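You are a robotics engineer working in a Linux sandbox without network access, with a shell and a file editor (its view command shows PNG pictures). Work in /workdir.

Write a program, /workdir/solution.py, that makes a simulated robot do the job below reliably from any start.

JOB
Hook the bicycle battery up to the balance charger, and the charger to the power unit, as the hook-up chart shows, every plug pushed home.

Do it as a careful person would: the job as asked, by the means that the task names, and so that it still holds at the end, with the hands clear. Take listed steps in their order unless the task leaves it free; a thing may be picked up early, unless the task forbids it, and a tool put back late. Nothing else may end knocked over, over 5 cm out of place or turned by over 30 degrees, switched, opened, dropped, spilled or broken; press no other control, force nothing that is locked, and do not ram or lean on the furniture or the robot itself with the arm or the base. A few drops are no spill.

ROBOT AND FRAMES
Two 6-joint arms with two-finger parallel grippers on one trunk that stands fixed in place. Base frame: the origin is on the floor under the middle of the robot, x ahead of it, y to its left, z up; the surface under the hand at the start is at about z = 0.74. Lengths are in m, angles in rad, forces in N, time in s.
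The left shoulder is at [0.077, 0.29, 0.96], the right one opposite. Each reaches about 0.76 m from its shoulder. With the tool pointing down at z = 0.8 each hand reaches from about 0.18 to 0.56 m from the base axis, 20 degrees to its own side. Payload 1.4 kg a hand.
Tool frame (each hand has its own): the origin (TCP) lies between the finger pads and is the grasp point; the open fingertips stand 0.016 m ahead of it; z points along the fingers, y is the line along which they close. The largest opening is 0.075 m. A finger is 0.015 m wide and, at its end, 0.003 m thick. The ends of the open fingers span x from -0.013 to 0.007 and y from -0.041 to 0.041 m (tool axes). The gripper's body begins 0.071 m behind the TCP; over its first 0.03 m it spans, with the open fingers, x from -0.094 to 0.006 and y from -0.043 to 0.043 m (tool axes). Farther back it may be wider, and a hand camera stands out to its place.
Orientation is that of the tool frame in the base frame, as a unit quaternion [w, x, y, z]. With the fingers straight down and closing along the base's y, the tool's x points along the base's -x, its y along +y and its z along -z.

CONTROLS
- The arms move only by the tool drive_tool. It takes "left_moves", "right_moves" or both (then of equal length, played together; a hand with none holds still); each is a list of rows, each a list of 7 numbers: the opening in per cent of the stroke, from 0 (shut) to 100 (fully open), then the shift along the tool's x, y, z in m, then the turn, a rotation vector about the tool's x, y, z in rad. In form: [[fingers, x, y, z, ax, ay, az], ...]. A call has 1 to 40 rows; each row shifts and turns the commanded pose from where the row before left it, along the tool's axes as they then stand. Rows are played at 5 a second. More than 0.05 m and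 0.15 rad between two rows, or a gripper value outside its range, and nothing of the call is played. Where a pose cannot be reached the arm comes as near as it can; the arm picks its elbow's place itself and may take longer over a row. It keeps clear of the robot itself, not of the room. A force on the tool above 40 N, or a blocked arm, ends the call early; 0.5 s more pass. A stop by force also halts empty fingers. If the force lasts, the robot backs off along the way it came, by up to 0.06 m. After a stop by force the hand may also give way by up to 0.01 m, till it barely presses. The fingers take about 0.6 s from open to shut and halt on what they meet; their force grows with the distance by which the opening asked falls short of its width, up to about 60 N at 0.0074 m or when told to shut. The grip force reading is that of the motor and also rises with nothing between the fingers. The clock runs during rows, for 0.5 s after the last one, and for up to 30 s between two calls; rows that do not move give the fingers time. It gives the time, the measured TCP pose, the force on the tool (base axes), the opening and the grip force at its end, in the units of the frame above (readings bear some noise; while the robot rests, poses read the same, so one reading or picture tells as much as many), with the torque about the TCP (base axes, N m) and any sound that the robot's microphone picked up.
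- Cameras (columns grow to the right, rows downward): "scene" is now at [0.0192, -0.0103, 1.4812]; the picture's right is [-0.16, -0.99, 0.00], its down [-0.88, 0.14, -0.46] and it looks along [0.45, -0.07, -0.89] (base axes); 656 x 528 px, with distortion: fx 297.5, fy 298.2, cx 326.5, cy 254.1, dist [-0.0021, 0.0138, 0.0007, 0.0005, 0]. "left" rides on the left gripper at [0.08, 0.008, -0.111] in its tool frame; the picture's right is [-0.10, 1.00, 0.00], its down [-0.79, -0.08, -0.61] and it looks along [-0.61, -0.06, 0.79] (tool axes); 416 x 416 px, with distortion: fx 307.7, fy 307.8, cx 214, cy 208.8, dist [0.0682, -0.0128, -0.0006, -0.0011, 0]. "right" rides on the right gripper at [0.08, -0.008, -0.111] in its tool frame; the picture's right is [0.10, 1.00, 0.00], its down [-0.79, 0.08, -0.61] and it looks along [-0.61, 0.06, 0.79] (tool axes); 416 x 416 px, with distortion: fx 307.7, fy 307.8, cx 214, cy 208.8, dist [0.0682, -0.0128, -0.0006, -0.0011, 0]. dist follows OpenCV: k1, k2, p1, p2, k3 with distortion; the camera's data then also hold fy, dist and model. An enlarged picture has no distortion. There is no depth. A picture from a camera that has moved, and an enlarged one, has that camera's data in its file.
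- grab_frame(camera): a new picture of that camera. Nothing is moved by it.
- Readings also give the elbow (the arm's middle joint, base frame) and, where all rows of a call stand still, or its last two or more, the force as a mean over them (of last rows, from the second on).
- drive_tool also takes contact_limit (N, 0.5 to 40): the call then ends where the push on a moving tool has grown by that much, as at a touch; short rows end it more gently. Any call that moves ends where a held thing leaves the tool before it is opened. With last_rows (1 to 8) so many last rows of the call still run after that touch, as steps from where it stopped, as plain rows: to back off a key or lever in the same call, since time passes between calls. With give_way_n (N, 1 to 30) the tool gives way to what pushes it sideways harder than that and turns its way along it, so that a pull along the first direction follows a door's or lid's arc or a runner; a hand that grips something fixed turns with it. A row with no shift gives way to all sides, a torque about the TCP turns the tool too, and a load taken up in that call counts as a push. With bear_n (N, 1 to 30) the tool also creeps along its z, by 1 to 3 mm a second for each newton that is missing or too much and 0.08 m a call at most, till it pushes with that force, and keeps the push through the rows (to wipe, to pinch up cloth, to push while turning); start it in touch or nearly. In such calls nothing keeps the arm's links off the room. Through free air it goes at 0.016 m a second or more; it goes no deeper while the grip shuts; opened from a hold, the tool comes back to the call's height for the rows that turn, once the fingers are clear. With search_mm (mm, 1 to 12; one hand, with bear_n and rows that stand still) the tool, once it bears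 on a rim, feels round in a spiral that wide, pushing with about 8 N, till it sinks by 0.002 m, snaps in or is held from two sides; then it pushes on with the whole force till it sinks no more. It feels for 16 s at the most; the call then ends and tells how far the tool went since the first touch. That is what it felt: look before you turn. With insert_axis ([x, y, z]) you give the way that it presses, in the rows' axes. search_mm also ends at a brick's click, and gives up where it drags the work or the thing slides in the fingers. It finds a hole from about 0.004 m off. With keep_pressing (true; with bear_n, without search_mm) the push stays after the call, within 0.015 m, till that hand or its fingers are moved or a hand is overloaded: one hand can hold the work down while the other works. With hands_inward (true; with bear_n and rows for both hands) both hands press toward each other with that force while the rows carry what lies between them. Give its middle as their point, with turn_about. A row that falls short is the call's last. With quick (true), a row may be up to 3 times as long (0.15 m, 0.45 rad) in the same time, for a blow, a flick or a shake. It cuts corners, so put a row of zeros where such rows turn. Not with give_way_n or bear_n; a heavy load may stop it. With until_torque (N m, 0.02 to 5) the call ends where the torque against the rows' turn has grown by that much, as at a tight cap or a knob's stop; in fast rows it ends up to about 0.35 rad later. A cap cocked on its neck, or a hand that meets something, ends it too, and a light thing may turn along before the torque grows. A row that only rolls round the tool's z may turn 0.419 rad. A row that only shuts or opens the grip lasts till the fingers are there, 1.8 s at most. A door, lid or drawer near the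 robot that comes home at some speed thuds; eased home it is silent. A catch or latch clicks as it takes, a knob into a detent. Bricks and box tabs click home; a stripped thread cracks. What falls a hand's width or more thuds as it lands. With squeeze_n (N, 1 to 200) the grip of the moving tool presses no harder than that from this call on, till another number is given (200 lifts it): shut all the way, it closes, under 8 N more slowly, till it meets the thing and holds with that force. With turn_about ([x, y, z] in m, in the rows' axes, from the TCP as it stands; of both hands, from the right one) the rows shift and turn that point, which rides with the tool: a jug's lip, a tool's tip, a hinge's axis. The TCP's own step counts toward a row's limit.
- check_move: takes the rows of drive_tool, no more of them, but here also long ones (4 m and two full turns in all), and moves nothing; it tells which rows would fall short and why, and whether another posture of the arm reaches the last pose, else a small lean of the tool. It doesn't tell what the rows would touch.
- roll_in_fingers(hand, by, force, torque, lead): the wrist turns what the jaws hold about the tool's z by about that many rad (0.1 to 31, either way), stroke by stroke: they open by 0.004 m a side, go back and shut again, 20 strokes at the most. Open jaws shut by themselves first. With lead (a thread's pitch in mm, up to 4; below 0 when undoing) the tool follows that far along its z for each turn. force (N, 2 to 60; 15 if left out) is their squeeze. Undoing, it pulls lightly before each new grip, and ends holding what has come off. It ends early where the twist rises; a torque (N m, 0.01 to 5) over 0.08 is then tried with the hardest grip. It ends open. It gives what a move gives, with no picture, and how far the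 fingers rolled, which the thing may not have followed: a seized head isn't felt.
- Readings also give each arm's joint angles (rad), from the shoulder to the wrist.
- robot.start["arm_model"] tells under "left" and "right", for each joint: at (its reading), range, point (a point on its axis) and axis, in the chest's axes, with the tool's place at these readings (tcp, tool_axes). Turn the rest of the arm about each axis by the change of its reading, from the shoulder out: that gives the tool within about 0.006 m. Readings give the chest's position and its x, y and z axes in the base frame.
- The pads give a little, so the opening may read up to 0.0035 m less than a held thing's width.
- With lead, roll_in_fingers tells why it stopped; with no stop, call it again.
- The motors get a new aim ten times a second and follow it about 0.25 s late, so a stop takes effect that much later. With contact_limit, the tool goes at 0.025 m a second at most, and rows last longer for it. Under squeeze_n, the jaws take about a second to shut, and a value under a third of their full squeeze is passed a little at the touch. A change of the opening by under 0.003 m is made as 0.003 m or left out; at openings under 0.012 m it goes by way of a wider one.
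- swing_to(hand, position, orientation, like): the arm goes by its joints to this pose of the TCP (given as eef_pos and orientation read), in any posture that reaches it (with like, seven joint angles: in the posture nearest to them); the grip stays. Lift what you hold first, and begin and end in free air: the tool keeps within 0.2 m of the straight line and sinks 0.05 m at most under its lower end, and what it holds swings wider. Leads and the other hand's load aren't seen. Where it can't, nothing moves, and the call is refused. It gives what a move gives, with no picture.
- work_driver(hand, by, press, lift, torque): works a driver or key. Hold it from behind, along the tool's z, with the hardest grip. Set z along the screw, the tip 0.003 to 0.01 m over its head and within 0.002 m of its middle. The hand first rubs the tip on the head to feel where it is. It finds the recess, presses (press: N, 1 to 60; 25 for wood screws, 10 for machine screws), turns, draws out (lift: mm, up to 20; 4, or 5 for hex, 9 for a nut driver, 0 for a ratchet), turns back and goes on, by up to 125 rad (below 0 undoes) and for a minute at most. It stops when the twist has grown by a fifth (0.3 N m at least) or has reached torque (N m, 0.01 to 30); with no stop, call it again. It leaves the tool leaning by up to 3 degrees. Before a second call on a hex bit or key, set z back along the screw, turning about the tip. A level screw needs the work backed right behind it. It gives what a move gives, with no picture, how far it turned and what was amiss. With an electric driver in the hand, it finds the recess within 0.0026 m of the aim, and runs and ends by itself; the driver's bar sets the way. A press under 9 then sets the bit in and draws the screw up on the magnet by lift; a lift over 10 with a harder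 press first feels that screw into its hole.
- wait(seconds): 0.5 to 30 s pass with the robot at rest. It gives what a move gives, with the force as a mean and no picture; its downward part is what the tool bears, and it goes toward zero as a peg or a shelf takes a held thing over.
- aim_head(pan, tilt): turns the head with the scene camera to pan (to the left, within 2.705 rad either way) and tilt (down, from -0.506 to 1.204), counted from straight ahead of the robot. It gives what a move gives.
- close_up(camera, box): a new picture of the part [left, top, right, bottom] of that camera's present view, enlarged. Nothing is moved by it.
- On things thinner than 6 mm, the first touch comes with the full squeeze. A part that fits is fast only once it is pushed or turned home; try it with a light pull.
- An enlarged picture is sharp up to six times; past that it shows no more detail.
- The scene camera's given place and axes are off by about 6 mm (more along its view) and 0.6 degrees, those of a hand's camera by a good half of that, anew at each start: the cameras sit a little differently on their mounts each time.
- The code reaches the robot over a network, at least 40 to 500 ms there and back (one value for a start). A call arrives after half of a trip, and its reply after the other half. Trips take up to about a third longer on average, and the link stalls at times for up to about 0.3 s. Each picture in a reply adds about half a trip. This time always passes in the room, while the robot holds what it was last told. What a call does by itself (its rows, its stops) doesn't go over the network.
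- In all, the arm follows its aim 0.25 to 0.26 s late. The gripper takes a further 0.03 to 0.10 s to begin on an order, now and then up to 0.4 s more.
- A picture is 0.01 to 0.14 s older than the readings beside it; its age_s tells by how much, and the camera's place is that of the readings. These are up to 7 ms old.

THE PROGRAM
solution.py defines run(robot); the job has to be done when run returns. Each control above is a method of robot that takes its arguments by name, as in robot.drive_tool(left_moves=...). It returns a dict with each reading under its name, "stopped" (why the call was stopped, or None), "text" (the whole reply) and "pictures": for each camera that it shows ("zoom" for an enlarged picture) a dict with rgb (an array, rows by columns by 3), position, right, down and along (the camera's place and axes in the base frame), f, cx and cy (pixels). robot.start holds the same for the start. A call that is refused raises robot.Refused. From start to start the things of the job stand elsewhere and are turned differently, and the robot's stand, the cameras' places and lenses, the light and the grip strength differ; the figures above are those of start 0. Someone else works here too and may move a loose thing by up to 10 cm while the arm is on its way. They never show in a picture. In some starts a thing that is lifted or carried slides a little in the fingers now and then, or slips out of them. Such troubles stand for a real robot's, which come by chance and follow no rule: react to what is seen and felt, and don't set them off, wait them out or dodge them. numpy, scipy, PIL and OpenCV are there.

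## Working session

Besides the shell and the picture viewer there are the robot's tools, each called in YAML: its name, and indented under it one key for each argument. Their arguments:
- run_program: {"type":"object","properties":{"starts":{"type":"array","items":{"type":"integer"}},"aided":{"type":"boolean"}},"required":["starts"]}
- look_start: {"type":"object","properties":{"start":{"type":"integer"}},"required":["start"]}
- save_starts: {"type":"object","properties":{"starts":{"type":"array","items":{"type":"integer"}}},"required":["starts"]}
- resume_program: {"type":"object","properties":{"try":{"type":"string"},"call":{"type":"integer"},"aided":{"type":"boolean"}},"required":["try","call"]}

Start 0 reads:
time_s: 0.0
left_eef_pos: [0.3104, 0.1203, 0.9717]
left_orientation: [0.001, 0.003, 1.0, -0.007]
left_ft_force: [0.4, 0.0, -1.5]
left_torque: [0.0, 0.01, 0.02]
left_finger_gap: 0.0749
left_finger_force: 0.0
left_joint angles: [0.543, 0.271, 0.0, 1.55, 1.312, 1.56, 0.539]
left_elbow: [0.138, 0.253, 1.214]
right_eef_pos: [0.2875, -0.1662, 1.0173]
right_orientation: [-0.004, -0.001, 1.0, 0.005]
right_ft_force: [-0.2, -0.6, 0.0]
right_torque: [0.0, -0.01, 0.02]
right_finger_gap: 0.0749
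right_finger_force: 0.1
right_joint angles: [0.452, 0.129, 0.0, 1.541, 1.475, 1.56, 0.45]
right_elbow: [0.108, -0.277, 1.2219]
chest position: [0.0001, -0.0, 0.96]
chest axes: [[1.0, -0.0004, 0.0], [0.0004, 1.0, 0.0], [0.0, 0.0, 1.0]]
head pan, tilt: [-0.157, 1.096]
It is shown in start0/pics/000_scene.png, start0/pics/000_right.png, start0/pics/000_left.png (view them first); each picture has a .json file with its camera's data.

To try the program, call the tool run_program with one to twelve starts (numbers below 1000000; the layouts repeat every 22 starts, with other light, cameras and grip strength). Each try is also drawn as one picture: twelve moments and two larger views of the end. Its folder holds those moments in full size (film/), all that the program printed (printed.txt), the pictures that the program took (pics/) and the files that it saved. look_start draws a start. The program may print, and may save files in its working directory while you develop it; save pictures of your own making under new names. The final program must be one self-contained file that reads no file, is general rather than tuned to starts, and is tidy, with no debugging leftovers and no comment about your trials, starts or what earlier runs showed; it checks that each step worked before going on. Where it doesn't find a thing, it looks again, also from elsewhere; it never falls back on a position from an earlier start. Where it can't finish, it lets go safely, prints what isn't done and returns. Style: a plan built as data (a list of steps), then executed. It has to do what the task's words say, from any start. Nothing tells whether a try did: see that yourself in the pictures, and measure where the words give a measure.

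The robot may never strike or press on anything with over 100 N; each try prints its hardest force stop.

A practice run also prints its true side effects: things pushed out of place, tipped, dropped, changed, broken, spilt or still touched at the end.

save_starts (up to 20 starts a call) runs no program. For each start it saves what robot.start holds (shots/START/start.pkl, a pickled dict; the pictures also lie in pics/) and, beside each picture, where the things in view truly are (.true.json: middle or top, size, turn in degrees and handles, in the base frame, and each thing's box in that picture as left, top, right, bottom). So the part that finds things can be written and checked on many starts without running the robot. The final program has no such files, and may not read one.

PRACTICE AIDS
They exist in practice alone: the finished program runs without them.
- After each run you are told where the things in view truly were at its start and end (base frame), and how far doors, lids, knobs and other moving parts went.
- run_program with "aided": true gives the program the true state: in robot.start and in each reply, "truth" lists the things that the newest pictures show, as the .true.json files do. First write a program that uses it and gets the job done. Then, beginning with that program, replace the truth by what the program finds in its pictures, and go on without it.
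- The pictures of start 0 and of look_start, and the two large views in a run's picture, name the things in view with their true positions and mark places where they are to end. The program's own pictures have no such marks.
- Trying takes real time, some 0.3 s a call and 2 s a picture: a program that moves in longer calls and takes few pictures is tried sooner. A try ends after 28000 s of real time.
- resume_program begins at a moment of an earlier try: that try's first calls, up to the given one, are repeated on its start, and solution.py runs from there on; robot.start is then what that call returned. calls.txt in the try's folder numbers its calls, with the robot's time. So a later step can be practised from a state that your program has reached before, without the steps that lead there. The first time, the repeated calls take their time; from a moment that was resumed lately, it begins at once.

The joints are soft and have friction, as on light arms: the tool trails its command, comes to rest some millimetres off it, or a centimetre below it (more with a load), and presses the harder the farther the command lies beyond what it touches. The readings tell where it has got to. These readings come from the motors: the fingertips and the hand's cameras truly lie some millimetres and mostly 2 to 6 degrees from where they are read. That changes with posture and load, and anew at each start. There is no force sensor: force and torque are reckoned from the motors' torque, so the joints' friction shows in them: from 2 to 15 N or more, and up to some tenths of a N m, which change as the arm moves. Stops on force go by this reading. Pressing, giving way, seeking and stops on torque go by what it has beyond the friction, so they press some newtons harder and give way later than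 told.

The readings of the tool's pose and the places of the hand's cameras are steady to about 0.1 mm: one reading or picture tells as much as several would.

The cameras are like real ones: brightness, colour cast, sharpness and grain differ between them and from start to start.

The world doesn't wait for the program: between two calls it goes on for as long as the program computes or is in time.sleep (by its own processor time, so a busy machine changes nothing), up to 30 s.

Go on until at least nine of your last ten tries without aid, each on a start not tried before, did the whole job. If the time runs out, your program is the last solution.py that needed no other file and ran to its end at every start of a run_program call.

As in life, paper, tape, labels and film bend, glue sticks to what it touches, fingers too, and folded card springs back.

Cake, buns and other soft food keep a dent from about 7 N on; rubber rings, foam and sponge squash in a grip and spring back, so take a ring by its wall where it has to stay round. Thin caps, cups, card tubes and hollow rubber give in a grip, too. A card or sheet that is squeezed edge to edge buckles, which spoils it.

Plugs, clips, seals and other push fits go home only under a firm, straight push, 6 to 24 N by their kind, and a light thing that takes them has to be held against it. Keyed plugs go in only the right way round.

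```bash
cd /workdir; ls -laR . | head -50; cat start0/pics/*.json; nproc; free -g; python3 -V
```

```text
.:
total 16
drwxr-xr-x  4 agent agent 4096 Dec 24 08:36 .
drwxr-xr-x 22 root  root  4096 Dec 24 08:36 ..
drwxr-xr-x  2 agent agent 4096 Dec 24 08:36 pics
drwxr-xr-x  3 agent agent 4096 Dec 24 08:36 start0

./pics:
total 8
drwxr-xr-x 2 agent agent 4096 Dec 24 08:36 .
drwxr-xr-x 4 agent agent 4096 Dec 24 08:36 ..

./start0:
total 12
drwxr-xr-x 3 agent agent 4096 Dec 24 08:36 .
drwxr-xr-x 4 agent agent 4096 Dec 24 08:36 ..
drwxr-xr-x 2 agent agent 4096 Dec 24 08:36 pics

./start0/pics:
total 932
drwxr-xr-x 2 agent agent   4096 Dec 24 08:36 .
drwxr-xr-x 3 agent agent   4096 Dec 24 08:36 ..
-rw-r--r-- 1 agent agent    278 Jan  1  1970 000_left.json
-rw-r--r-- 1 agent agent 234485 Jan  1  1970 000_left.png
-rw-r--r-- 1 agent agent    277 Jan  1  1970 000_right.json
-rw-r--r-- 1 agent agent 262576 Jan  1  1970 000_right.png
-rw-r--r-- 1 agent agent    277 Jan  1  1970 000_scene.json
-rw-r--r-- 1 agent agent 427862 Jan  1  1970 000_scene.png
{"position": [0.2303, 0.1296, 1.0823], "right": [0.1021, 0.9947, -0.0144], "down": [0.7851, -0.0717, 0.6153], "along": [0.611, -0.0741, -0.7882], "f": 307.7, "cx": 214.0, "cy": 208.8, "fy": 307.8, "dist": [0.0682, -0.0128, -0.0006, -0.0011, 0], "model": "radial", "age_s": 0.04}{"position": [0.208, -0.1749, 1.1282], "right": [-0.0989, 0.995, 0.0084], "down": [0.7918, 0.0736, 0.6064], "along": [0.6028, 0.0667, -0.7951], "f": 307.7, "cx": 214.0, "cy": 208.8, "fy": 307.8, "dist": [0.0682, -0.0128, -0.0006, -0.0011, 0], "model": "radial", "age_s": 0.024}{"position": [0.0192, -0.0103, 1.4812], "right": [-0.1562, -0.9877, 0.0], "down": [-0.8787, 0.139, -0.4567], "along": [0.4511, -0.0713, -0.8896], "f": 297.5, "cx": 326.5, "cy": 254.1, "fy": 298.2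, "dist": [-0.0021, 0.0138, 0.0007, 0.0005, 0], "model": "radial", "age_s": 0.045}2
               total        used        free      shared  buff/cache   available
Mem:               3           0           3           0           0           3
Swap:              0           0           0
Python 3.13.15
```

View /workdir/start0/pics/000_scene.png

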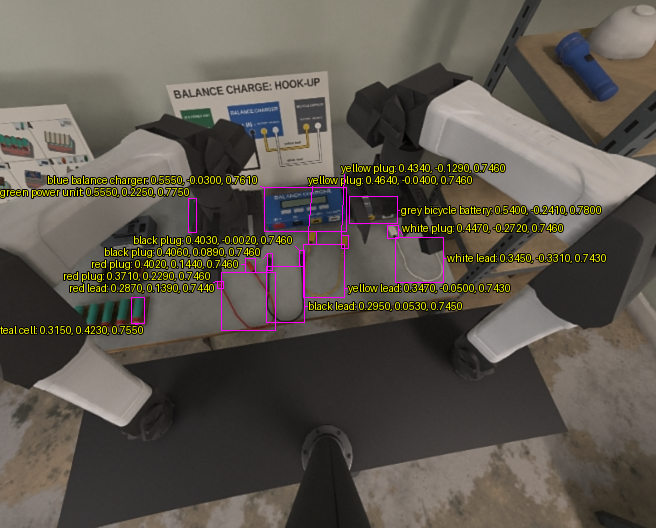

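View /workdir/start0/pics/000_left.png

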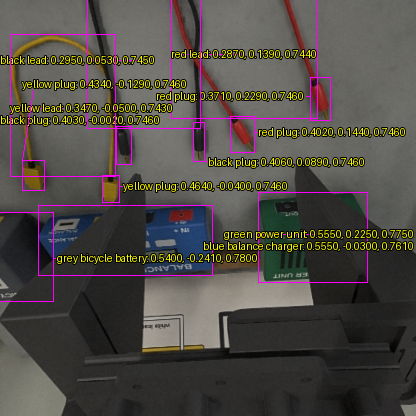

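View /workdir/start0/pics/000_right.png

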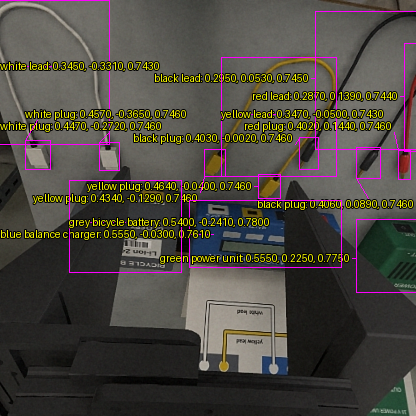

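save_starts:
  starts: [0,1,2,3,4,5,6,7,8,9,10,11,12,13,14,15,16,17,18,19]

```text
shots/0: start.pkl, pics/000_scene.true.json, pics/000_right.true.json, pics/000_left.true.json
shots/1: start.pkl, pics/000_scene.true.json, pics/000_right.true.json, pics/000_left.true.json
shots/2: start.pkl, pics/000_scene.true.json, pics/000_right.true.json, pics/000_left.true.json
shots/3: start.pkl, pics/000_scene.true.json, pics/000_right.true.json, pics/000_left.true.json
shots/4: start.pkl, pics/000_scene.true.json, pics/000_right.true.json, pics/000_left.true.json
shots/5: start.pkl, pics/000_scene.true.json, pics/000_right.true.json, pics/000_left.true.json
shots/6: start.pkl, pics/000_scene.true.json, pics/000_right.true.json, pics/000_left.true.json
shots/7: start.pkl, pics/000_scene.true.json, pics/000_right.true.json, pics/000_left.true.json
shots/8: start.pkl, pics/000_scene.true.json, pics/000_right.true.json, pics/000_left.true.json
shots/9: start.pkl, pics/000_scene.true.json, pics/000_right.true.json, pics/000_left.true.json
shots/10: start.pkl, pics/000_scene.true.json, pics/000_right.true.json, pics/000_left.true.json
shots/11: start.pkl, pics/000_scene.true.json, pics/000_right.true.json, pics/000_left.true.json
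shots/12: start.pkl, pics/000_scene.true.json, pics/000_right.true.json, pics/000_left.true.json
shots/13: start.pkl, pics/000_scene.true.json, pics/000_right.true.json, pics/000_left.true.json
shots/14: start.pkl, pics/000_scene.true.json, pics/000_right.true.json, pics/000_left.true.json
shots/15: start.pkl, pics/000_scene.true.json, pics/000_right.true.json, pics/000_left.true.json
shots/16: start.pkl, pics/000_scene.true.json, pics/000_right.true.json, pics/000_left.true.json
shots/17: start.pkl, pics/000_scene.true.json, pics/000_right.true.json, pics/000_left.true.json
shots/18: start.pkl, pics/000_scene.true.json, pics/000_right.true.json, pics/000_left.true.json
shots/19: start.pkl, pics/000_scene.true.json, pics/000_right.true.json, pics/000_left.true.json
```

```bash
cd /workdir; ls -R shots | head -40; ls pics
```

```text
shots:
0
1
10
11
12
13
14
15
16
17
18
19
2
3
4
5
6
7
8
9

shots/0:
pics
start.pkl

shots/0/pics:
000_left.json
000_left.png
000_left.true.json
000_right.json
000_right.png
000_right.true.json
000_scene.json
000_scene.png
000_scene.true.json

shots/1:
pics
start.pkl
```

```bash
cd /workdir; cat shots/0/pics/000_scene.true.json; echo; python3 -c "
import pickle,pprint
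d=pickle.load(open('shots/0/start.pkl','rb'))
for k,v in d.items():
    if k=='pictures':
        for c,p in v.items(): print(c,{a:(b if a!='rgb' else b.shape) for a,b in p.items()})
    else: print(repr(k), v)
"; python3 -c "import cv2,scipy,numpy;print(cv2.__version__,scipy.__version__,numpy.__version__)"; pip list 2>/dev/null
```

```text
{"time_s": 0.0, "things": [{"name": "red lead", "centre": [0.287, 0.139, 0.744], "corners": [[0.245, 0.089, 0.742], [0.379, 0.132, 0.746], [0.347, 0.218, 0.746], [0.226, 0.145, 0.742]], "top_z": 0.746, "box": [221, 272, 275, 330]}, {"name": "red plug", "centre": [0.371, 0.229, 0.746], "size": [0.012, 0.012, 0.045], "yaw": -66.0, "tilt": 90, "foot_top_z": [0.74, 0.752], "box": [217, 281, 223, 288]}, {"name": "red plug", "centre": [0.402, 0.144, 0.746], "size": [0.012, 0.012, 0.045], "yaw": -64.0, "tilt": 89, "foot_top_z": [0.74, 0.752], "box": [245, 258, 255, 272]}, {"name": "black lead", "centre": [0.295, 0.053, 0.745], "corners": [[0.377, 0.001, 0.747], [0.38, 0.091, 0.746], [0.253, 0.092, 0.746], [0.237, 0.026, 0.746]], "top_z": 0.747, "box": [266, 266, 304, 322]}, {"name": "black plug", "centre": [0.406, 0.089, 0.746], "size": [0.012, 0.012, 0.045], "yaw": -96.0, "tilt": 90, "foot_top_z": [0.74, 0.752], "box": [267, 253, 272, 270]}, {"name": "black plug", "centre": [0.403, -0.002, 0.746], "size": [0.012, 0.012, 0.045], "yaw": -97.0, "tilt": 88, "foot_top_z": [0.739, 0.753], "box": [299, 250, 304, 266]}, {"name": "yellow lead", "centre": [0.347, -0.05, 0.743], "corners": [[0.411, -0.121, 0.746], [0.442, -0.032, 0.746], [0.304, -0.004, 0.742], [0.293, -0.072, 0.742]], "top_z": 0.746, "box": [303, 244, 344, 297]}, {"name": "yellow plug", "centre": [0.464, -0.04, 0.746], "size": [0.018, 0.012, 0.034], "yaw": -109.0, "tilt": 90, "foot_top_z":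 [0.74, 0.752], "box": [308, 231, 316, 244]}, {"name": "yellow plug", "centre": [0.434, -0.129, 0.746], "size": [0.018, 0.012, 0.034], "yaw": -109.0, "tilt": 90, "foot_top_z": [0.74, 0.752], "box": [341, 235, 348, 248]}, {"name": "white lead", "centre": [0.345, -0.331, 0.743], "corners": [[0.296, -0.371, 0.742], [0.434, -0.368, 0.746], [0.423, -0.275, 0.746], [0.298, -0.299, 0.742]], "top_z": 0.746, "box": [395, 237, 443, 282]}, {"name": "white plug", "centre": [0.447, -0.272, 0.746], "size": [0.021, 0.012, 0.033], "yaw": -83.0, "tilt": 90, "foot_top_z": [0.74, 0.752], "box": [387, 225, 398, 238]}, {"name": "white plug", "centre": [0.457, -0.365, 0.746], "size": [0.021, 0.012, 0.033], "yaw": -83.0, "tilt": 90, "foot_top_z": [0.74, 0.752]}, {"name": "green power unit", "centre": [0.555, 0.225, 0.775], "size": [0.13, 0.1, 0.07], "yaw": -90.0, "tilt": 0, "foot_top_z": [0.74, 0.81], "box": [188, 198, 196, 232]}, {"name": "blue balance charger", "centre": [0.555, -0.03, 0.761], "size": [0.23, 0.1, 0.042], "yaw": -90.0, "tilt": 0, "foot_top_z": [0.74, 0.782], "box": [264, 187, 346, 231]}, {"name": "grey bicycle battery", "centre": [0.54, -0.241, 0.78], "size": [0.14, 0.1, 0.08], "yaw": -91.0, "tilt": 0, "foot_top_z": [0.74, 0.82], "box": [349, 196, 397, 223]}, {"name": "teal cell", "centre": [0.315, 0.423, 0.755], "size": [0.018, 0.018, 0.065], "yaw": -90.0, "tilt": 90, "foot_top_z": [0.746, 0.764], "box": [131, 297, 144, 323]}]}
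'stopped' None
'text' time_s: 0.0
left_eef_pos: [0.3104, 0.1203, 0.9717]
left_orientation: [0.001, 0.003, 1.0, -0.007]
left_ft_force: [0.4, 0.0, -1.5]
left_torque: [0.0, 0.01, 0.02]
left_finger_gap: 0.0749
left_finger_force: 0.0
left_joint angles: [0.543, 0.271, 0.0, 1.55, 1.312, 1.56, 0.539]
left_elbow: [0.138, 0.253, 1.214]
right_eef_pos: [0.2875, -0.1662, 1.0173]
right_orientation: [-0.004, -0.001, 1.0, 0.005]
right_ft_force: [-0.2, -0.6, 0.0]
right_torque: [0.0, -0.01, 0.02]
right_finger_gap: 0.0749
right_finger_force: 0.1
right_joint angles: [0.452, 0.129, 0.0, 1.541, 1.475, 1.56, 0.45]
right_elbow: [0.108, -0.277, 1.2219]
chest position: [0.0001, -0.0, 0.96]
chest axes: [[1.0, -0.0004, 0.0], [0.0004, 1.0, 0.0], [0.0, 0.0, 1.0]]
head pan, tilt: [-0.157, 1.096]
'time_s' 0.0
'left_eef_pos' [0.3104, 0.1203, 0.9717]
'left_orientation' [0.001, 0.003, 1.0, -0.007]
'left_ft_force' [0.4, 0.0, -1.5]
'left_torque' [0.0, 0.01, 0.02]
'left_finger_gap' 0.0749
'left_finger_force' 0.0
'left_joint angles' [0.543, 0.271, 0.0, 1.55, 1.312, 1.56, 0.539]
'left_elbow' [0.138, 0.253, 1.214]
'right_eef_pos' [0.2875, -0.1662, 1.0173]
'right_orientation' [-0.004, -0.001, 1.0, 0.005]
'right_ft_force' [-0.2, -0.6, 0.0]
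'right_torque' [0.0, -0.01, 0.02]
'right_finger_gap' 0.0749
'right_finger_force' 0.1
'right_joint angles' [0.452, 0.129, 0.0, 1.541, 1.475, 1.56, 0.45]
'right_elbow' [0.108, -0.277, 1.2219]
'chest position' [0.0001, -0.0, 0.96]
'chest axes' [[1.0, -0.0004, 0.0], [0.0004, 1.0, 0.0], [0.0, 0.0, 1.0]]
'head pan, tilt' [-0.157, 1.096]
scene {'position': array([ 0.0192, -0.0103,  1.4812]), 'right': array([-0.1562, -0.9877,  0.    ]), 'down': array([-0.8787,  0.139 , -0.4567]), 'along': array([ 0.4511, -0.0713, -0.8896]), 'f': 297.5, 'cx': 326.5, 'cy': 254.1, 'fy': 298.2, 'dist': array([-0.0021,  0.0138,  0.0007,  0.0005,  0.    ]), 'model': 'radial', 'age_s': 0.045, 'rgb': (528, 656, 3)}
right {'position': array([ 0.208 , -0.1749,  1.1282]), 'right': array([-0.0989,  0.995 ,  0.0084]), 'down': array([0.7918, 0.0736, 0.6064]), 'along': array([ 0.6028,  0.0667, -0.7951]), 'f': 307.7, 'cx': 214.0, 'cy': 208.8, 'fy': 307.8, 'dist': array([ 0.0682, -0.0128, -0.0006, -0.0011,  0.    ]), 'model': 'radial', 'age_s': 0.024, 'rgb': (416, 416, 3)}
left {'position': array([0.2303, 0.1296, 1.0823]), 'right': array([ 0.1021,  0.9947, -0.0144]), 'down': array([ 0.7851, -0.0717,  0.6153]), 'along': array([ 0.611 , -0.0741, -0.7882]), 'f': 307.7, 'cx': 214.0, 'cy': 208.8, 'fy': 307.8, 'dist': array([ 0.0682, -0.0128, -0.0006, -0.0011,  0.    ]), 'model': 'radial', 'age_s': 0.04, 'rgb': (416, 416, 3)}
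'arm_model' {'left': {'at': [0.5428, 0.27053, 0.0, 1.5495, 1.31249, 1.55963, 0.53878], 'range': [[-2.58309, 3.01942], [-1.53589, 2.05949], [0.0, 0.0], [0.03491, 3.05433], [-1.53589, 1.53589], [0.03491, 3.10669], [-2.05949, 2.05949]], 'point': [[0.06, 0.3, -0.0409], [0.0771, 0.2896, 0.0], [0.0771, 0.2896, 0.0], [0.1375, 0.2532, 0.2544], [0.3535, 0.1229, 0.2521], [0.3879, 0.1022, 0.1785], [0.3542, 0.1221, 0.1428]], 'axis': [[0.0, 0.0, -1.0], [0.5166, 0.8563, 0.0], [0.0, 0.0, 0.0], [0.5166, 0.8563, 0.0], [0.5166, 0.8563, 0.0], [0.8562, -0.5165, 0.0092], [-0.0021, 0.0143, 0.9999]], 'slides': [False, False, False, False, False, False, False], 'tcp': [0.3104, 0.1204, 0.0118], 'tool_axes': [[-1.0, 0.0041, -0.0022], [0.0041, 0.9999, -0.0143], [0.0021, -0.0143, -0.9999]]}, 'right': {'at': [0.45221, 0.12846, 0.0, 1.5413, 1.4755, 1.55998, 0.45029], 'range': [[-2.58309, 3.01942], [-1.53589, 2.05949], [0.0, 0.0], [0.03491, 3.05433], [-1.53589, 1.53589], [0.03491, 3.10669], [-2.05949, 2.05949]], 'point': [[0.06, -0.3, -0.0409], [0.078, -0.2912, 0.0], [0.078, -0.2912, 0.0], [0.1084, -0.2765, 0.2618], [0.333, -0.1673, 0.2973], [0.3683, -0.1502, 0.2232], [0.3325, -0.1672, 0.188]], 'axis': [[0.0, 0.0, 1.0], [-0.437, 0.8995, 0.0], [0.0, 0.0, 0.0], [-0.437, 0.8995, 0.0], [-0.437, 0.8995, 0.0], [-0.8995, -0.437, 0.0037], [-0.008, 0.0081, -0.9999]], 'slides': [False, False, False, False, False, False, False], 'tcp': [0.2875, -0.1662, 0.0574], 'tool_axes': [[-1.0, -0.002, 0.008], [-0.002, 1.0, 0.0081], [-0.008, 0.0081, -0.9999]]}}
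4.12.0 1.16.1 2.3.5
```

save_starts:
  starts: [20,21,22,23]

```text
shots/20: start.pkl, pics/000_scene.true.json, pics/000_right.true.json, pics/000_left.true.json
shots/21: start.pkl, pics/000_scene.true.json, pics/000_right.true.json, pics/000_left.true.json
shots/22: start.pkl, pics/000_scene.true.json, pics/000_right.true.json, pics/000_left.true.json
shots/23: start.pkl, pics/000_scene.true.json, pics/000_right.true.json, pics/000_left.true.json
```

View /workdir/shots/0/pics/000_scene.png

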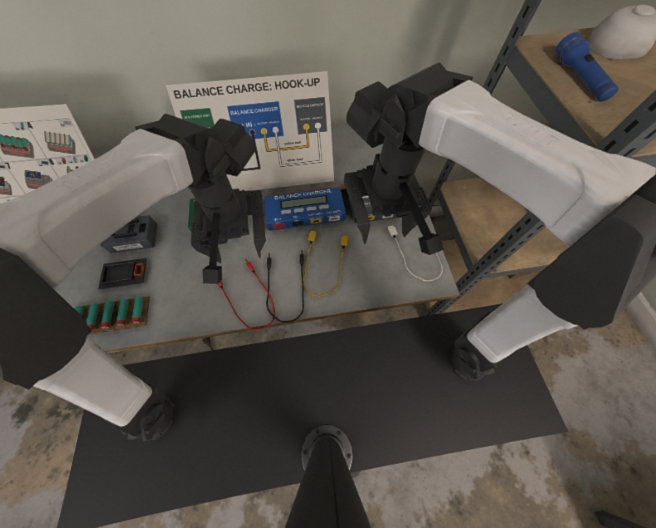

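```bash
cd /workdir; cat > lay.py <<'E'
import json,glob,pickle
for s in range(24):
    th={}
    for c in ['scene','left','right']:
        for t in json.load(open(f'shots/{s}/pics/000_{c}.true.json'))['things']:
            th[(t['name'],tuple(t.get('centre',t.get('top',[0]))))]=t
    d=pickle.load(open(f'shots/{s}/start.pkl','rb'))
    print('---',s,d['chest position'],d['chest axes'][0],d['head pan, tilt'],d['left_eef_pos'],d['right_eef_pos'])
    for k in sorted(th):
        t=th[k]
        if 'lead' in k[0]: continue
        print('  ',k[0],k[1],t.get('size'),t.get('yaw'),t.get('tilt'))
E
python3 lay.py
```

```text
--- 0 [0.0001, -0.0, 0.96] [1.0, -0.0004, 0.0] [-0.157, 1.096] [0.3104, 0.1203, 0.9717] [0.2875, -0.1662, 1.0173]
   black plug (0.403, -0.002, 0.746) [0.012, 0.012, 0.045] -97.0 88
   black plug (0.406, 0.089, 0.746) [0.012, 0.012, 0.045] -96.0 90
   blue balance charger (0.555, -0.03, 0.761) [0.23, 0.1, 0.042] -90.0 0
   green power unit (0.555, 0.225, 0.775) [0.13, 0.1, 0.07] -90.0 0
   grey bicycle battery (0.54, -0.241, 0.78) [0.14, 0.1, 0.08] -91.0 0
   red plug (0.371, 0.229, 0.746) [0.012, 0.012, 0.045] -66.0 90
   red plug (0.402, 0.144, 0.746) [0.012, 0.012, 0.045] -64.0 89
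   teal cell (0.315, 0.423, 0.755) [0.018, 0.018, 0.065] -90.0 90
   white plug (0.447, -0.272, 0.746) [0.021, 0.012, 0.033] -83.0 90
   white plug (0.457, -0.365, 0.746) [0.021, 0.012, 0.033] -83.0 90
   yellow plug (0.434, -0.129, 0.746) [0.018, 0.012, 0.034] -109.0 90
   yellow plug (0.464, -0.04, 0.746) [0.018, 0.012, 0.034] -109.0 90
--- 1 [-0.0002, -0.0, 0.9601] [1.0, -0.0004, 0.0] [-0.14, 1.115] [0.3235, 0.0904, 0.9734] [0.3049, -0.1437, 1.0197]
   black plug (0.407, 0.117, 0.746) [0.012, 0.012, 0.045] -89.0 90
   black plug (0.408, 0.023, 0.746) [0.012, 0.012, 0.045] -89.0 90
   blue balance charger (0.544, -0.018, 0.761) [0.23, 0.1, 0.042] -89.0 0
   green power unit (0.555, 0.225, 0.775) [0.13, 0.1, 0.07] -90.0 0
   grey bicycle battery (0.554, -0.233, 0.78) [0.14, 0.1, 0.08] -88.0 0
   red plug (0.409, 0.191, 0.746) [0.012, 0.012, 0.045] -96.0 90
   red plug (0.419, 0.285, 0.746) [0.012, 0.012, 0.045] -96.0 90
   teal cell (0.315, 0.423, 0.755) [0.018, 0.018, 0.065] -90.0 90
   white plug (0.451, -0.199, 0.746) [0.021, 0.012, 0.033] -87.0 90
   white plug (0.456, -0.293, 0.746) [0.021, 0.012, 0.033] -87.0 90
   yellow plug (0.381, -0.132, 0.746) [0.018, 0.012, 0.034] -91.0 90
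   yellow plug (0.382, -0.038, 0.746) [0.018, 0.012, 0.034] -91.0 90
--- 2 [-0.0001, 0.0, 0.96] [1.0, -0.0004, 0.0] [0.042, 1.068] [0.272, 0.4445, 0.9688] [0.3103, -0.1257, 0.997]
   black plug (0.4, 0.098, 0.746) [0.012, 0.012, 0.045] -66.0 90
   black plug (0.437, 0.012, 0.746) [0.012, 0.012, 0.045] -67.0 90
   red plug (0.34, 0.237, 0.746) [0.012, 0.012, 0.045] -77.0 90
   red plug (0.361, 0.146, 0.746) [0.012, 0.012, 0.045] -77.0 90
   teal cell (0.315, 0.423, 0.755) [0.018, 0.018, 0.065] -90.0 90
   teal cell (0.315, 0.459, 0.755) [0.018, 0.018, 0.065] -90.0 90
   teal cell (0.315, 0.495, 0.755) [0.018, 0.018, 0.065] -90.0 90
   teal cell (0.315, 0.531, 0.755) [0.018, 0.018, 0.065] -90.0 90
   white plug (0.409, -0.343, 0.746) [0.021, 0.012, 0.033] -92.0 90
   white plug (0.412, -0.249, 0.746) [0.021, 0.012, 0.033] -92.0 90
   yellow plug (0.419, -0.159, 0.746) [0.018, 0.012, 0.034] -110.0 90
   yellow plug (0.45, -0.07, 0.746) [0.018, 0.012, 0.034] -107.0 90
--- 3 [-0.0, 0.0003, 0.96] [1.0, -0.0004, 0.0] [0.197, 1.122] [0.3205, 0.2343, 0.9953] [0.2691, -0.0428, 0.972]
   black plug (0.393, 0.107, 0.746) [0.012, 0.012, 0.045] -113.0 90
   black plug (0.43, 0.193, 0.746) [0.012, 0.012, 0.045] -113.0 90
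   blue balance charger (0.551, 0.072, 0.761) [0.23, 0.1, 0.042] -88.0 0
   green power unit (0.544, 0.33, 0.775) [0.13, 0.1, 0.07] -86.0 0
   grey bicycle battery (0.547, -0.177, 0.78) [0.14, 0.1, 0.08] -89.0 0
   red plug (0.321, 0.256, 0.746) [0.012, 0.012, 0.045] -69.0 90
   red plug (0.355, 0.168, 0.746) [0.012, 0.012, 0.045] -69.0 90
   teal cell (0.315, 0.523, 0.755) [0.018, 0.018, 0.065] -90.0 90
   white plug (0.354, -0.006, 0.746) [0.021, 0.012, 0.033] -83.0 90
   white plug (0.365, -0.099, 0.746) [0.021, 0.012, 0.033] -83.0 90
   yellow plug (0.424, 0.035, 0.746) [0.018, 0.012, 0.034] -65.0 90
   yellow plug (0.463, -0.051, 0.746) [0.018, 0.012, 0.034] -65.0 90
--- 4 [-0.0001, 0.0001, 0.9601] [1.0, -0.0004, 0.0] [-0.065, 1.04] [0.2646, 0.0669, 1.0158] [0.3468, -0.1961, 0.9713]
   black plug (0.443, 0.145, 0.746) [0.012, 0.012, 0.045] -80.0 90
   black plug (0.46, 0.052, 0.746) [0.012, 0.012, 0.045] -80.0 90
   blue balance charger (0.555, -0.03, 0.761) [0.23, 0.1, 0.042] -90.0 0
   green power unit (0.548, 0.235, 0.775) [0.13, 0.1, 0.07] -83.0 0
   grey bicycle battery (0.542, -0.299, 0.78) [0.14, 0.1, 0.08] -99.0 0
   red plug (0.381, 0.201, 0.746) [0.012, 0.012, 0.045] -124.0 90
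   red plug (0.434, 0.278, 0.746) [0.012, 0.012, 0.045] -125.0 90
   teal cell (0.315, 0.423, 0.755) [0.018, 0.018, 0.065] -90.0 90
   white plug (0.376, -0.34, 0.746) [0.021, 0.012, 0.033] -101.0 90
   white plug (0.393, -0.248, 0.746) [0.021, 0.012, 0.033] -101.0 90
   yellow plug (0.395, 0.034, 0.746) [0.018, 0.012, 0.034] -52.0 90
   yellow plug (0.452, -0.04, 0.746) [0.018, 0.012, 0.034] -52.0 90
--- 5 [0.0001, 0.0, 0.96] [1.0, -0.0004, 0.0] [0.066, 1.079] [0.2933, 0.1582, 1.0247] [0.3052, -0.1339, 0.9993]
   black plug (0.478, 0.098, 0.746) [0.012, 0.012, 0.045] -101.0 90
   black plug (0.496, 0.191, 0.746) [0.012, 0.012, 0.045] -101.0 90
   blue balance charger (0.601, 0.029, 0.761) [0.23, 0.1, 0.042] -92.0 0
   green power unit (0.598, 0.246, 0.775) [0.13, 0.1, 0.07] -89.0 0
   grey bicycle battery (0.594, -0.222, 0.78) [0.14, 0.1, 0.08] -84.0 0
   red plug (0.411, 0.171, 0.746) [0.012, 0.012, 0.045] -97.0 89
   red plug (0.422, 0.264, 0.746) [0.012, 0.012, 0.045] -97.0 90
   teal cell (0.365, 0.473, 0.755) [0.018, 0.018, 0.065] -90.0 90
   white plug (0.383, -0.255, 0.746) [0.021, 0.012, 0.033] -92.0 90
   white plug (0.386, -0.161, 0.746) [0.021, 0.012, 0.033] -92.0 90
   yellow plug (0.473, -0.094, 0.746) [0.018, 0.012, 0.034] -101.0 90
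   yellow plug (0.491, -0.001, 0.746) [0.018, 0.012, 0.034] -101.0 90
--- 6 [0.0001, 0.0, 0.96] [1.0, -0.0004, 0.0] [0.227, 1.121] [0.3449, 0.1957, 0.9719] [0.3094, -0.1223, 0.972]
   black plug (0.407, 0.106, 0.746) [0.012, 0.012, 0.045] -58.0 90
   black plug (0.457, 0.026, 0.746) [0.012, 0.012, 0.045] -58.0 90
   blue balance charger (0.597, 0.019, 0.761) [0.23, 0.1, 0.042] -88.0 0
   green power unit (0.605, 0.276, 0.775) [0.13, 0.1, 0.07] -89.0 0
   grey bicycle battery (0.592, -0.225, 0.78) [0.14, 0.1, 0.08] -97.0 0
   red plug (0.484, 0.084, 0.746) [0.012, 0.012, 0.045] -94.0 90
   red plug (0.491, 0.178, 0.746) [0.012, 0.012, 0.045] -94.0 90
   teal cell (0.365, 0.473, 0.755) [0.018, 0.018, 0.065] -90.0 90
   white plug (0.491, -0.071, 0.746) [0.021, 0.012, 0.033] -87.0 90
   white plug (0.494, -0.165, 0.746) [0.021, 0.012, 0.033] -88.0 90
   yellow plug (0.491, -0.023, 0.746) [0.018, 0.012, 0.034] -79.0 90
   yellow plug (0.505, -0.116, 0.746) [0.018, 0.012, 0.034] -82.0 90
--- 7 [-0.0002, -0.0002, 0.9599] [1.0, -0.0004, 0.0] [0.065, 1.049] [0.3321, 0.2093, 0.971] [0.3073, -0.1328, 0.9713]
   black plug (0.498, 0.099, 0.746) [0.012, 0.012, 0.045] -85.0 90
   black plug (0.506, 0.006, 0.746) [0.012, 0.012, 0.045] -85.0 90
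   green power unit (0.597, 0.241, 0.775) [0.13, 0.1, 0.07] -85.0 0
   grey bicycle battery (0.598, -0.185, 0.78) [0.14, 0.1, 0.08] -95.0 0
   red plug (0.443, 0.29, 0.746) [0.012, 0.012, 0.045] -69.0 90
   red plug (0.478, 0.203, 0.746) [0.012, 0.012, 0.045] -69.0 90
   teal cell (0.365, 0.473, 0.755) [0.018, 0.018, 0.065] -90.0 90
   teal cell (0.365, 0.509, 0.755) [0.018, 0.018, 0.065] -90.0 90
   white plug (0.491, -0.199, 0.746) [0.021, 0.012, 0.033] -86.0 90
   white plug (0.498, -0.293, 0.746) [0.021, 0.012, 0.033] -86.0 90
   yellow plug (0.423, -0.072, 0.746) [0.018, 0.012, 0.034] -98.0 90
   yellow plug (0.437, 0.021, 0.746) [0.018, 0.012, 0.034] -98.0 90
--- 8 [0.0001, 0.0001, 0.9602] [1.0, -0.0004, 0.0] [-0.136, 1.023] [0.2671, 0.0677, 0.9714] [0.2515, -0.4769, 1.0018]
   black plug (0.505, 0.086, 0.746) [0.012, 0.012, 0.045] -85.0 90
   black plug (0.514, -0.008, 0.746) [0.012, 0.012, 0.045] -85.0 90
   blue balance charger (0.605, -0.03, 0.761) [0.23, 0.1, 0.042] -90.0 0
   green power unit (0.596, 0.191, 0.775) [0.13, 0.1, 0.07] -88.0 0
   red plug (0.448, 0.257, 0.746) [0.012, 0.012, 0.045] -77.0 90
   teal cell (0.365, 0.423, 0.755) [0.018, 0.018, 0.065] -90.0 90
   torch (0.596, -0.627, 1.119) [0.167, 0.044, 0.044] 0.0 0
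   white plug (0.499, -0.223, 0.746) [0.021, 0.012, 0.033] -86.0 90
   white plug (0.506, -0.316, 0.746) [0.021, 0.012, 0.033] -86.0 90
   yellow plug (0.462, -0.163, 0.746) [0.018, 0.012, 0.034] -90.0 90
   yellow plug (0.462, -0.069, 0.746) [0.018, 0.012, 0.034] -90.0 90
--- 9 [0.0, 0.0, 0.9601] [1.0, -0.0004, 0.0] [0.126, 1.107] [0.3113, 0.1294, 0.9716] [0.2658, -0.072, 1.0132]
   black plug (0.438, 0.078, 0.746) [0.012, 0.012, 0.045] -98.0 90
   black plug (0.451, 0.171, 0.746) [0.012, 0.012, 0.045] -98.0 90
   blue balance charger (0.545, 0.015, 0.761) [0.23, 0.1, 0.042] -92.0 0
   green power unit (0.551, 0.275, 0.775) [0.13, 0.1, 0.07] -93.0 0
   grey bicycle battery (0.544, -0.194, 0.78) [0.14, 0.1, 0.08] -84.0 0
   red plug (0.323, 0.277, 0.746) [0.012, 0.012, 0.045] -71.0 90
   red plug (0.354, 0.188, 0.746) [0.012, 0.012, 0.045] -71.0 90
   teal cell (0.315, 0.473, 0.755) [0.018, 0.018, 0.065] -90.0 90
   white plug (0.372, -0.177, 0.746) [0.021, 0.012, 0.033] -99.0 90
   white plug (0.386, -0.084, 0.746) [0.021, 0.012, 0.033] -98.0 90
   yellow plug (0.408, -0.036, 0.746) [0.018, 0.012, 0.034] -87.0 90
   yellow plug (0.428, -0.128, 0.746) [0.018, 0.012, 0.034] -79.0 90
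--- 10 [-0.0001, -0.0001, 0.9598] [1.0, -0.0004, 0.0] [0.082, 1.131] [0.3212, 0.0985, 0.9713] [0.2972, -0.1531, 0.9711]
   black plug (0.346, 0.111, 0.746) [0.012, 0.012, 0.045] -86.0 90
   black plug (0.353, 0.017, 0.746) [0.012, 0.012, 0.045] -86.0 90
   blue balance charger (0.505, -0.03, 0.761) [0.23, 0.1, 0.042] -90.0 0
   green power unit (0.498, 0.223, 0.775) [0.13, 0.1, 0.07] -92.0 0
   grey bicycle battery (0.496, -0.238, 0.78) [0.14, 0.1, 0.08] -91.0 0
   red plug (0.324, 0.158, 0.746) [0.012, 0.012, 0.045] -122.0 90
   red plug (0.374, 0.238, 0.746) [0.012, 0.012, 0.045] -122.0 90
   teal cell (0.265, 0.423, 0.755) [0.018, 0.018, 0.065] -90.0 90
   white plug (0.295, -0.124, 0.746) [0.021, 0.012, 0.033] -56.0 88
   white plug (0.347, -0.202, 0.746) [0.021, 0.012, 0.033] -56.0 90
   yellow plug (0.349, -0.138, 0.746) [0.018, 0.012, 0.034] -95.0 90
   yellow plug (0.358, -0.044, 0.746) [0.018, 0.012, 0.034] -95.0 90
--- 11 [-0.0, -0.0001, 0.96] [1.0, 0.0, 0.0] [0.309, 1.087] [0.3616, 0.2659, 0.9722] [0.3197, -0.0952, 0.9725]
   black plug (0.391, 0.177, 0.746) [0.012, 0.012, 0.045] -79.0 90
   black plug (0.409, 0.085, 0.746) [0.012, 0.012, 0.045] -79.0 90
   blue balance charger (0.555, 0.07, 0.761) [0.23, 0.1, 0.042] -90.0 0
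   green power unit (0.543, 0.325, 0.775) [0.13, 0.1, 0.07] -90.0 0
   grey bicycle battery (0.555, -0.185, 0.78) [0.14, 0.1, 0.08] -90.0 0
   red plug (0.392, 0.242, 0.746) [0.012, 0.012, 0.045] -94.0 90
   red plug (0.399, 0.336, 0.746) [0.012, 0.012, 0.045] -94.0 90
   teal cell (0.315, 0.523, 0.755) [0.018, 0.018, 0.065] -90.0 90
   white plug (0.353, -0.181, 0.746) [0.021, 0.012, 0.033] -102.0 90
   white plug (0.373, -0.089, 0.746) [0.021, 0.012, 0.033] -102.0 90
   yellow plug (0.423, 0.019, 0.746) [0.018, 0.012, 0.034] -88.0 90
   yellow plug (0.427, -0.075, 0.746) [0.018, 0.012, 0.034] -88.0 90
--- 12 [-0.0, -0.0001, 0.9601] [1.0, -0.0004, 0.0] [0.127, 1.016] [0.3331, 0.2049, 0.9707] [0.2306, -0.4814, 0.9686]
   black plug (0.452, 0.069, 0.746) [0.012, 0.012, 0.045] -104.0 89
   black plug (0.474, 0.159, 0.746) [0.012, 0.012, 0.045] -103.0 90
   blue balance charger (0.602, 0.062, 0.761) [0.23, 0.1, 0.042] -90.0 0
   green power unit (0.603, 0.306, 0.775) [0.13, 0.1, 0.07] -92.0 0
   red plug (0.469, 0.36, 0.746) [0.012, 0.012, 0.045] -65.0 90
   red plug (0.509, 0.274, 0.746) [0.012, 0.012, 0.045] -65.0 90
   teal cell (0.365, 0.523, 0.755) [0.018, 0.018, 0.065] -90.0 90
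   torch (0.596, -0.527, 1.119) [0.167, 0.044, 0.044] 0.0 0
   white plug (0.346, -0.181, 0.746) [0.021, 0.012, 0.033] -122.0 90
   white plug (0.395, -0.101, 0.746) [0.021, 0.012, 0.033] -122.0 90
   yellow plug (0.455, -0.07, 0.746) [0.018, 0.012, 0.034] -126.0 90
   yellow plug (0.509, 0.007, 0.746) [0.018, 0.012, 0.034] -127.0 90
--- 13 [0.0001, -0.0001, 0.9599] [1.0, -0.0004, 0.0] [0.112, 1.073] [0.3111, 0.1198, 0.9717] [0.3142, -0.112, 0.9714]
   black plug (0.494, 0.039, 0.746) [0.012, 0.012, 0.045] -94.0 90
   black plug (0.5, 0.132, 0.746) [0.012, 0.012, 0.045] -94.0 90
   blue balance charger (0.605, 0.02, 0.761) [0.23, 0.1, 0.042] -90.0 0
   green power unit (0.596, 0.258, 0.775) [0.13, 0.1, 0.07] -92.0 0
   grey bicycle battery (0.593, -0.21, 0.78) [0.14, 0.1, 0.08] -85.0 0
   red plug (0.439, 0.187, 0.746) [0.012, 0.012, 0.045] -121.0 90
   red plug (0.488, 0.267, 0.746) [0.012, 0.012, 0.045] -121.0 90
   teal cell (0.365, 0.473, 0.755) [0.018, 0.018, 0.065] -90.0 90
   white plug (0.369, -0.24, 0.746) [0.021, 0.012, 0.033] -112.0 90
   white plug (0.404, -0.153, 0.746) [0.021, 0.012, 0.033] -112.0 90
   yellow plug (0.431, -0.018, 0.746) [0.018, 0.012, 0.034] -83.0 90
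   yellow plug (0.454, 0.081, 0.746) [0.018, 0.012, 0.034] -89.0 90
--- 14 [-0.0001, -0.0, 0.9598] [1.0, -0.0004, 0.0] [0.326, 1.1] [0.3472, 0.1873, 0.9719] [0.272, -0.0415, 0.9713]
   black plug (0.452, 0.086, 0.746) [0.012, 0.012, 0.045] -98.0 90
   black plug (0.468, 0.179, 0.746) [0.012, 0.012, 0.045] -99.0 90
   blue balance charger (0.603, 0.069, 0.761) [0.23, 0.1, 0.042] -91.0 0
   green power unit (0.603, 0.335, 0.775) [0.13, 0.1, 0.07] -88.0 0
   grey bicycle battery (0.593, -0.179, 0.78) [0.14, 0.1, 0.08] -88.0 0
   red plug (0.398, 0.315, 0.746) [0.012, 0.012, 0.045] -87.0 90
   red plug (0.402, 0.221, 0.746) [0.012, 0.012, 0.045] -87.0 90
   white plug (0.367, -0.019, 0.746) [0.021, 0.012, 0.033] -50.0 90
   white plug (0.428, -0.092, 0.746) [0.021, 0.012, 0.033] -50.0 90
   yellow plug (0.467, 0.14, 0.746) [0.018, 0.012, 0.034] -81.0 90
   yellow plug (0.487, 0.049, 0.746) [0.018, 0.012, 0.034] -79.0 90
--- 15 [0.0, -0.0001, 0.9602] [1.0, 0.0, 0.0] [0.326, 1.098] [0.3099, 0.1211, 0.972] [0.3206, -0.0914, 0.9714]
   black plug (0.433, 0.051, 0.746) [0.012, 0.012, 0.045] -92.0 90
   black plug (0.443, 0.151, 0.746) [0.012, 0.012, 0.045] -93.0 90
   blue balance charger (0.549, 0.01, 0.761) [0.23, 0.1, 0.042] -93.0 0
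   green power unit (0.549, 0.251, 0.775) [0.13, 0.1, 0.07] -87.0 0
   grey bicycle battery (0.545, -0.209, 0.78) [0.14, 0.1, 0.08] -88.0 0
   red plug (0.394, 0.282, 0.746) [0.012, 0.012, 0.045] -89.0 90
   red plug (0.396, 0.188, 0.746) [0.012, 0.012, 0.045] -89.0 90
   teal cell (0.315, 0.473, 0.755) [0.018, 0.018, 0.065] -90.0 90
   white plug (0.376, -0.256, 0.746) [0.021, 0.012, 0.033] -90.0 90
   white plug (0.377, -0.162, 0.746) [0.021, 0.012, 0.033] -90.0 90
   yellow plug (0.391, 0.126, 0.746) [0.018, 0.012, 0.034] -45.0 89
   yellow plug (0.454, 0.016, 0.746) [0.018, 0.012, 0.034] -60.0 90
--- 16 [-0.0, -0.0, 0.9599] [1.0, -0.0004, 0.0] [0.115, 1.087] [0.3013, 0.1483, 0.9714] [0.3059, -0.1374, 0.9719]
   black plug (0.405, 0.15, 0.746) [0.012, 0.012, 0.045] -83.0 90
   black plug (0.415, 0.057, 0.746) [0.012, 0.012, 0.045] -83.0 90
   blue balance charger (0.548, 0.023, 0.761) [0.23, 0.1, 0.042] -92.0 0
   green power unit (0.55, 0.266, 0.775) [0.13, 0.1, 0.07] -90.0 0
   grey bicycle battery (0.535, -0.224, 0.78) [0.14, 0.1, 0.08] -93.0 0
   red plug (0.439, 0.332, 0.746) [0.012, 0.012, 0.045] -87.0 90
   red plug (0.445, 0.238, 0.746) [0.012, 0.012, 0.045] -87.0 90
   teal cell (0.315, 0.473, 0.755) [0.018, 0.018, 0.065] -90.0 90
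   white plug (0.371, -0.266, 0.746) [0.021, 0.012, 0.033] -120.0 90
   white plug (0.419, -0.184, 0.746) [0.021, 0.012, 0.033] -120.0 90
   yellow plug (0.376, 0.003, 0.746) [0.018, 0.012, 0.034] -61.0 90
   yellow plug (0.422, -0.079, 0.746) [0.018, 0.012, 0.034] -61.0 90
--- 17 [0.0001, -0.0, 0.96] [1.0, -0.0004, 0.0] [0.091, 1.063] [0.3195, 0.237, 1.0186] [0.3178, -0.1052, 0.972]
   black plug (0.49, 0.183, 0.746) [0.012, 0.012, 0.045] -88.0 90
   black plug (0.493, 0.089, 0.746) [0.012, 0.012, 0.045] -86.0 90
   blue balance charger (0.594, 0.084, 0.761) [0.23, 0.1, 0.042] -90.0 0
   green power unit (0.597, 0.321, 0.775) [0.13, 0.1, 0.07] -89.0 0
   grey bicycle battery (0.599, -0.16, 0.78) [0.14, 0.1, 0.08] -92.0 0
   red plug (0.463, 0.29, 0.746) [0.012, 0.012, 0.045] -98.0 90
   red plug (0.475, 0.383, 0.746) [0.012, 0.012, 0.045] -98.0 90
   teal cell (0.365, 0.523, 0.755) [0.018, 0.018, 0.065] -90.0 90
   white plug (0.401, -0.188, 0.746) [0.021, 0.012, 0.033] -100.0 90
   white plug (0.418, -0.095, 0.746) [0.021, 0.012, 0.033] -100.0 90
   yellow plug (0.477, 0.141, 0.746) [0.018, 0.012, 0.034] -71.0 90
   yellow plug (0.508, 0.052, 0.746) [0.018, 0.012, 0.034] -71.0 90
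--- 18 [-0.0001, -0.0001, 0.96] [1.0, -0.0004, 0.0] [0.326, 1.051] [0.3204, 0.3034, 0.9712] [0.2721, -0.0153, 0.973]
   black plug (0.491, 0.227, 0.746) [0.012, 0.012, 0.045] -85.0 90
   black plug (0.5, 0.134, 0.746) [0.012, 0.012, 0.045] -85.0 90
   blue balance charger (0.6, 0.105, 0.761) [0.23, 0.1, 0.042] -93.0 0
   green power unit (0.595, 0.369, 0.775) [0.13, 0.1, 0.07] -91.0 0
   grey bicycle battery (0.601, -0.145, 0.78) [0.14, 0.1, 0.08] -90.0 0
   red plug (0.415, 0.288, 0.746) [0.012, 0.012, 0.045] -121.0 90
   red plug (0.463, 0.369, 0.746) [0.012, 0.012, 0.045] -121.0 90
   teal cell (0.365, 0.573, 0.755) [0.018, 0.018, 0.065] -90.0 90
   teal cell (0.365, 0.609, 0.755) [0.018, 0.018, 0.065] -90.0 90
   white plug (0.474, -0.058, 0.746) [0.021, 0.012, 0.033] -95.0 90
   yellow plug (0.477, 0.088, 0.746) [0.018, 0.012, 0.034] -72.0 90
   yellow plug (0.5, -0.001, 0.746) [0.018, 0.012, 0.034] -75.0 90
--- 19 [0.0002, -0.0001, 0.9598] [1.0, -0.0004, 0.0] [0.129, 0.939] [0.3485, 0.2399, 0.9713] [0.2474, -0.4591, 0.9704]
   black plug (0.517, 0.182, 0.746) [0.012, 0.012, 0.045] -98.0 90
   black plug (0.529, 0.275, 0.746) [0.012, 0.012, 0.045] -98.0 90
   blue balance charger (0.605, 0.12, 0.761) [0.23, 0.1, 0.042] -90.0 0
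   green power unit (0.591, 0.379, 0.775) [0.13, 0.1, 0.07] -90.0 0
   red plug (0.455, 0.31, 0.746) [0.012, 0.012, 0.045] -95.0 90
   red plug (0.464, 0.404, 0.746) [0.012, 0.012, 0.045] -95.0 90
   teal cell (0.365, 0.573, 0.755) [0.018, 0.018, 0.065] -90.0 90
   torch (0.596, -0.477, 1.119) [0.167, 0.044, 0.044] 0.0 0
   white plug (0.399, 0.015, 0.746) [0.021, 0.012, 0.033] -58.0 90
   white plug (0.448, -0.065, 0.746) [0.021, 0.012, 0.033] -58.0 90
   yellow plug (0.482, 0.03, 0.746) [0.018, 0.012, 0.034] -92.0 90
   yellow plug (0.485, 0.124, 0.746) [0.018, 0.012, 0.034] -92.0 90
--- 20 [0.0001, -0.0001, 0.96] [1.0, -0.0004, 0.0] [0.103, 1.201] [0.3061, 0.1327, 0.972] [0.3396, -0.1991, 0.9712]
   black plug (0.512, 0.098, 0.746) [0.012, 0.012, 0.045] -88.0 90
   black plug (0.516, 0.004, 0.746) [0.012, 0.012, 0.045] -88.0 90
   blue balance charger (0.605, -0.03, 0.761) [0.23, 0.1, 0.042] -90.0 0
   green power unit (0.597, 0.211, 0.775) [0.13, 0.1, 0.07] -89.0 0
   grey bicycle battery (0.595, -0.257, 0.78) [0.14, 0.1, 0.08] -96.0 0
   red plug (0.42, 0.151, 0.746) [0.012, 0.012, 0.045] -101.0 90
   red plug (0.438, 0.243, 0.746) [0.012, 0.012, 0.045] -101.0 90
   teal cell (0.365, 0.423, 0.755) [0.018, 0.018, 0.065] -90.0 90
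   white plug (0.417, -0.233, 0.746) [0.021, 0.012, 0.033] -70.0 90
   white plug (0.449, -0.321, 0.746) [0.021, 0.012, 0.033] -70.0 90
   yellow plug (0.479, -0.159, 0.746) [0.018, 0.012, 0.034] -103.0 90
   yellow plug (0.5, -0.067, 0.746) [0.018, 0.012, 0.034] -103.0 90
--- 21 [-0.0, 0.0002, 0.9601] [1.0, -0.0004, 0.0] [0.138, 1.033] [0.2879, 0.1682, 1.0073] [0.2705, -0.0487, 0.9712]
   black plug (0.439, 0.104, 0.746) [0.012, 0.012, 0.045] -101.0 90
   black plug (0.457, 0.196, 0.746) [0.012, 0.012, 0.045] -101.0 90
   blue balance charger (0.6, 0.065, 0.761) [0.23, 0.1, 0.042] -93.0 0
   green power unit (0.6, 0.326, 0.775) [0.13, 0.1, 0.07] -88.0 0
   grey bicycle battery (0.59, -0.189, 0.78) [0.14, 0.1, 0.08] -91.0 0
   red plug (0.421, 0.37, 0.746) [0.012, 0.012, 0.045] -84.0 90
   red plug (0.43, 0.276, 0.746) [0.012, 0.012, 0.045] -84.0 90
   teal cell (0.365, 0.523, 0.755) [0.018, 0.018, 0.065] -90.0 90
   white plug (0.447, -0.218, 0.746) [0.021, 0.012, 0.033] -112.0 90
   white plug (0.467, -0.122, 0.746) [0.021, 0.012, 0.033] -111.0 89
   yellow plug (0.462, 0.045, 0.746) [0.018, 0.012, 0.034] -76.0 90
   yellow plug (0.48, -0.048, 0.746) [0.018, 0.012, 0.034] -79.0 90
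--- 22 [-0.0001, 0.0001, 0.96] [1.0, -0.0004, 0.0] [-0.229, 1.114] [0.3094, 0.1336, 0.9713] [0.296, -0.1535, 0.9713]
   black plug (0.403, -0.002, 0.746) [0.012, 0.012, 0.045] -97.0 88
   black plug (0.406, 0.089, 0.746) [0.012, 0.012, 0.045] -96.0 90
   blue balance charger (0.555, -0.03, 0.761) [0.23, 0.1, 0.042] -90.0 0
   green power unit (0.555, 0.225, 0.775) [0.13, 0.1, 0.07] -90.0 0
   grey bicycle battery (0.54, -0.241, 0.78) [0.14, 0.1, 0.08] -91.0 0
   red plug (0.371, 0.229, 0.746) [0.012, 0.012, 0.045] -66.0 90
   red plug (0.402, 0.144, 0.746) [0.012, 0.012, 0.045] -64.0 89
   teal cell (0.315, 0.423, 0.755) [0.018, 0.018, 0.065] -90.0 90
   white plug (0.447, -0.272, 0.746) [0.021, 0.012, 0.033] -83.0 90
   white plug (0.457, -0.365, 0.746) [0.021, 0.012, 0.033] -83.0 90
   yellow plug (0.434, -0.129, 0.746) [0.018, 0.012, 0.034] -109.0 90
   yellow plug (0.464, -0.04, 0.746) [0.018, 0.012, 0.034] -109.0 90
--- 23 [-0.0001, 0.0001, 0.96] [1.0, -0.0004, 0.0] [0.091, 1.112] [0.3153, 0.1138, 0.9733] [0.2943, -0.161, 1.0309]
   black plug (0.407, 0.117, 0.746) [0.012, 0.012, 0.045] -89.0 90
   black plug (0.408, 0.023, 0.746) [0.012, 0.012, 0.045] -89.0 90
   blue balance charger (0.544, -0.018, 0.761) [0.23, 0.1, 0.042] -89.0 0
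   green power unit (0.555, 0.225, 0.775) [0.13, 0.1, 0.07] -90.0 0
   grey bicycle battery (0.554, -0.233, 0.78) [0.14, 0.1, 0.08] -88.0 0
   red plug (0.409, 0.191, 0.746) [0.012, 0.012, 0.045] -96.0 90
   red plug (0.419, 0.285, 0.746) [0.012, 0.012, 0.045] -96.0 90
   teal cell (0.315, 0.423, 0.755) [0.018, 0.018, 0.065] -90.0 90
   white plug (0.451, -0.199, 0.746) [0.021, 0.012, 0.033] -87.0 90
   white plug (0.456, -0.293, 0.746) [0.021, 0.012, 0.033] -87.0 90
   yellow plug (0.381, -0.132, 0.746) [0.018, 0.012, 0.034] -91.0 90
   yellow plug (0.382, -0.038, 0.746) [0.018, 0.012, 0.034] -91.0 90
```

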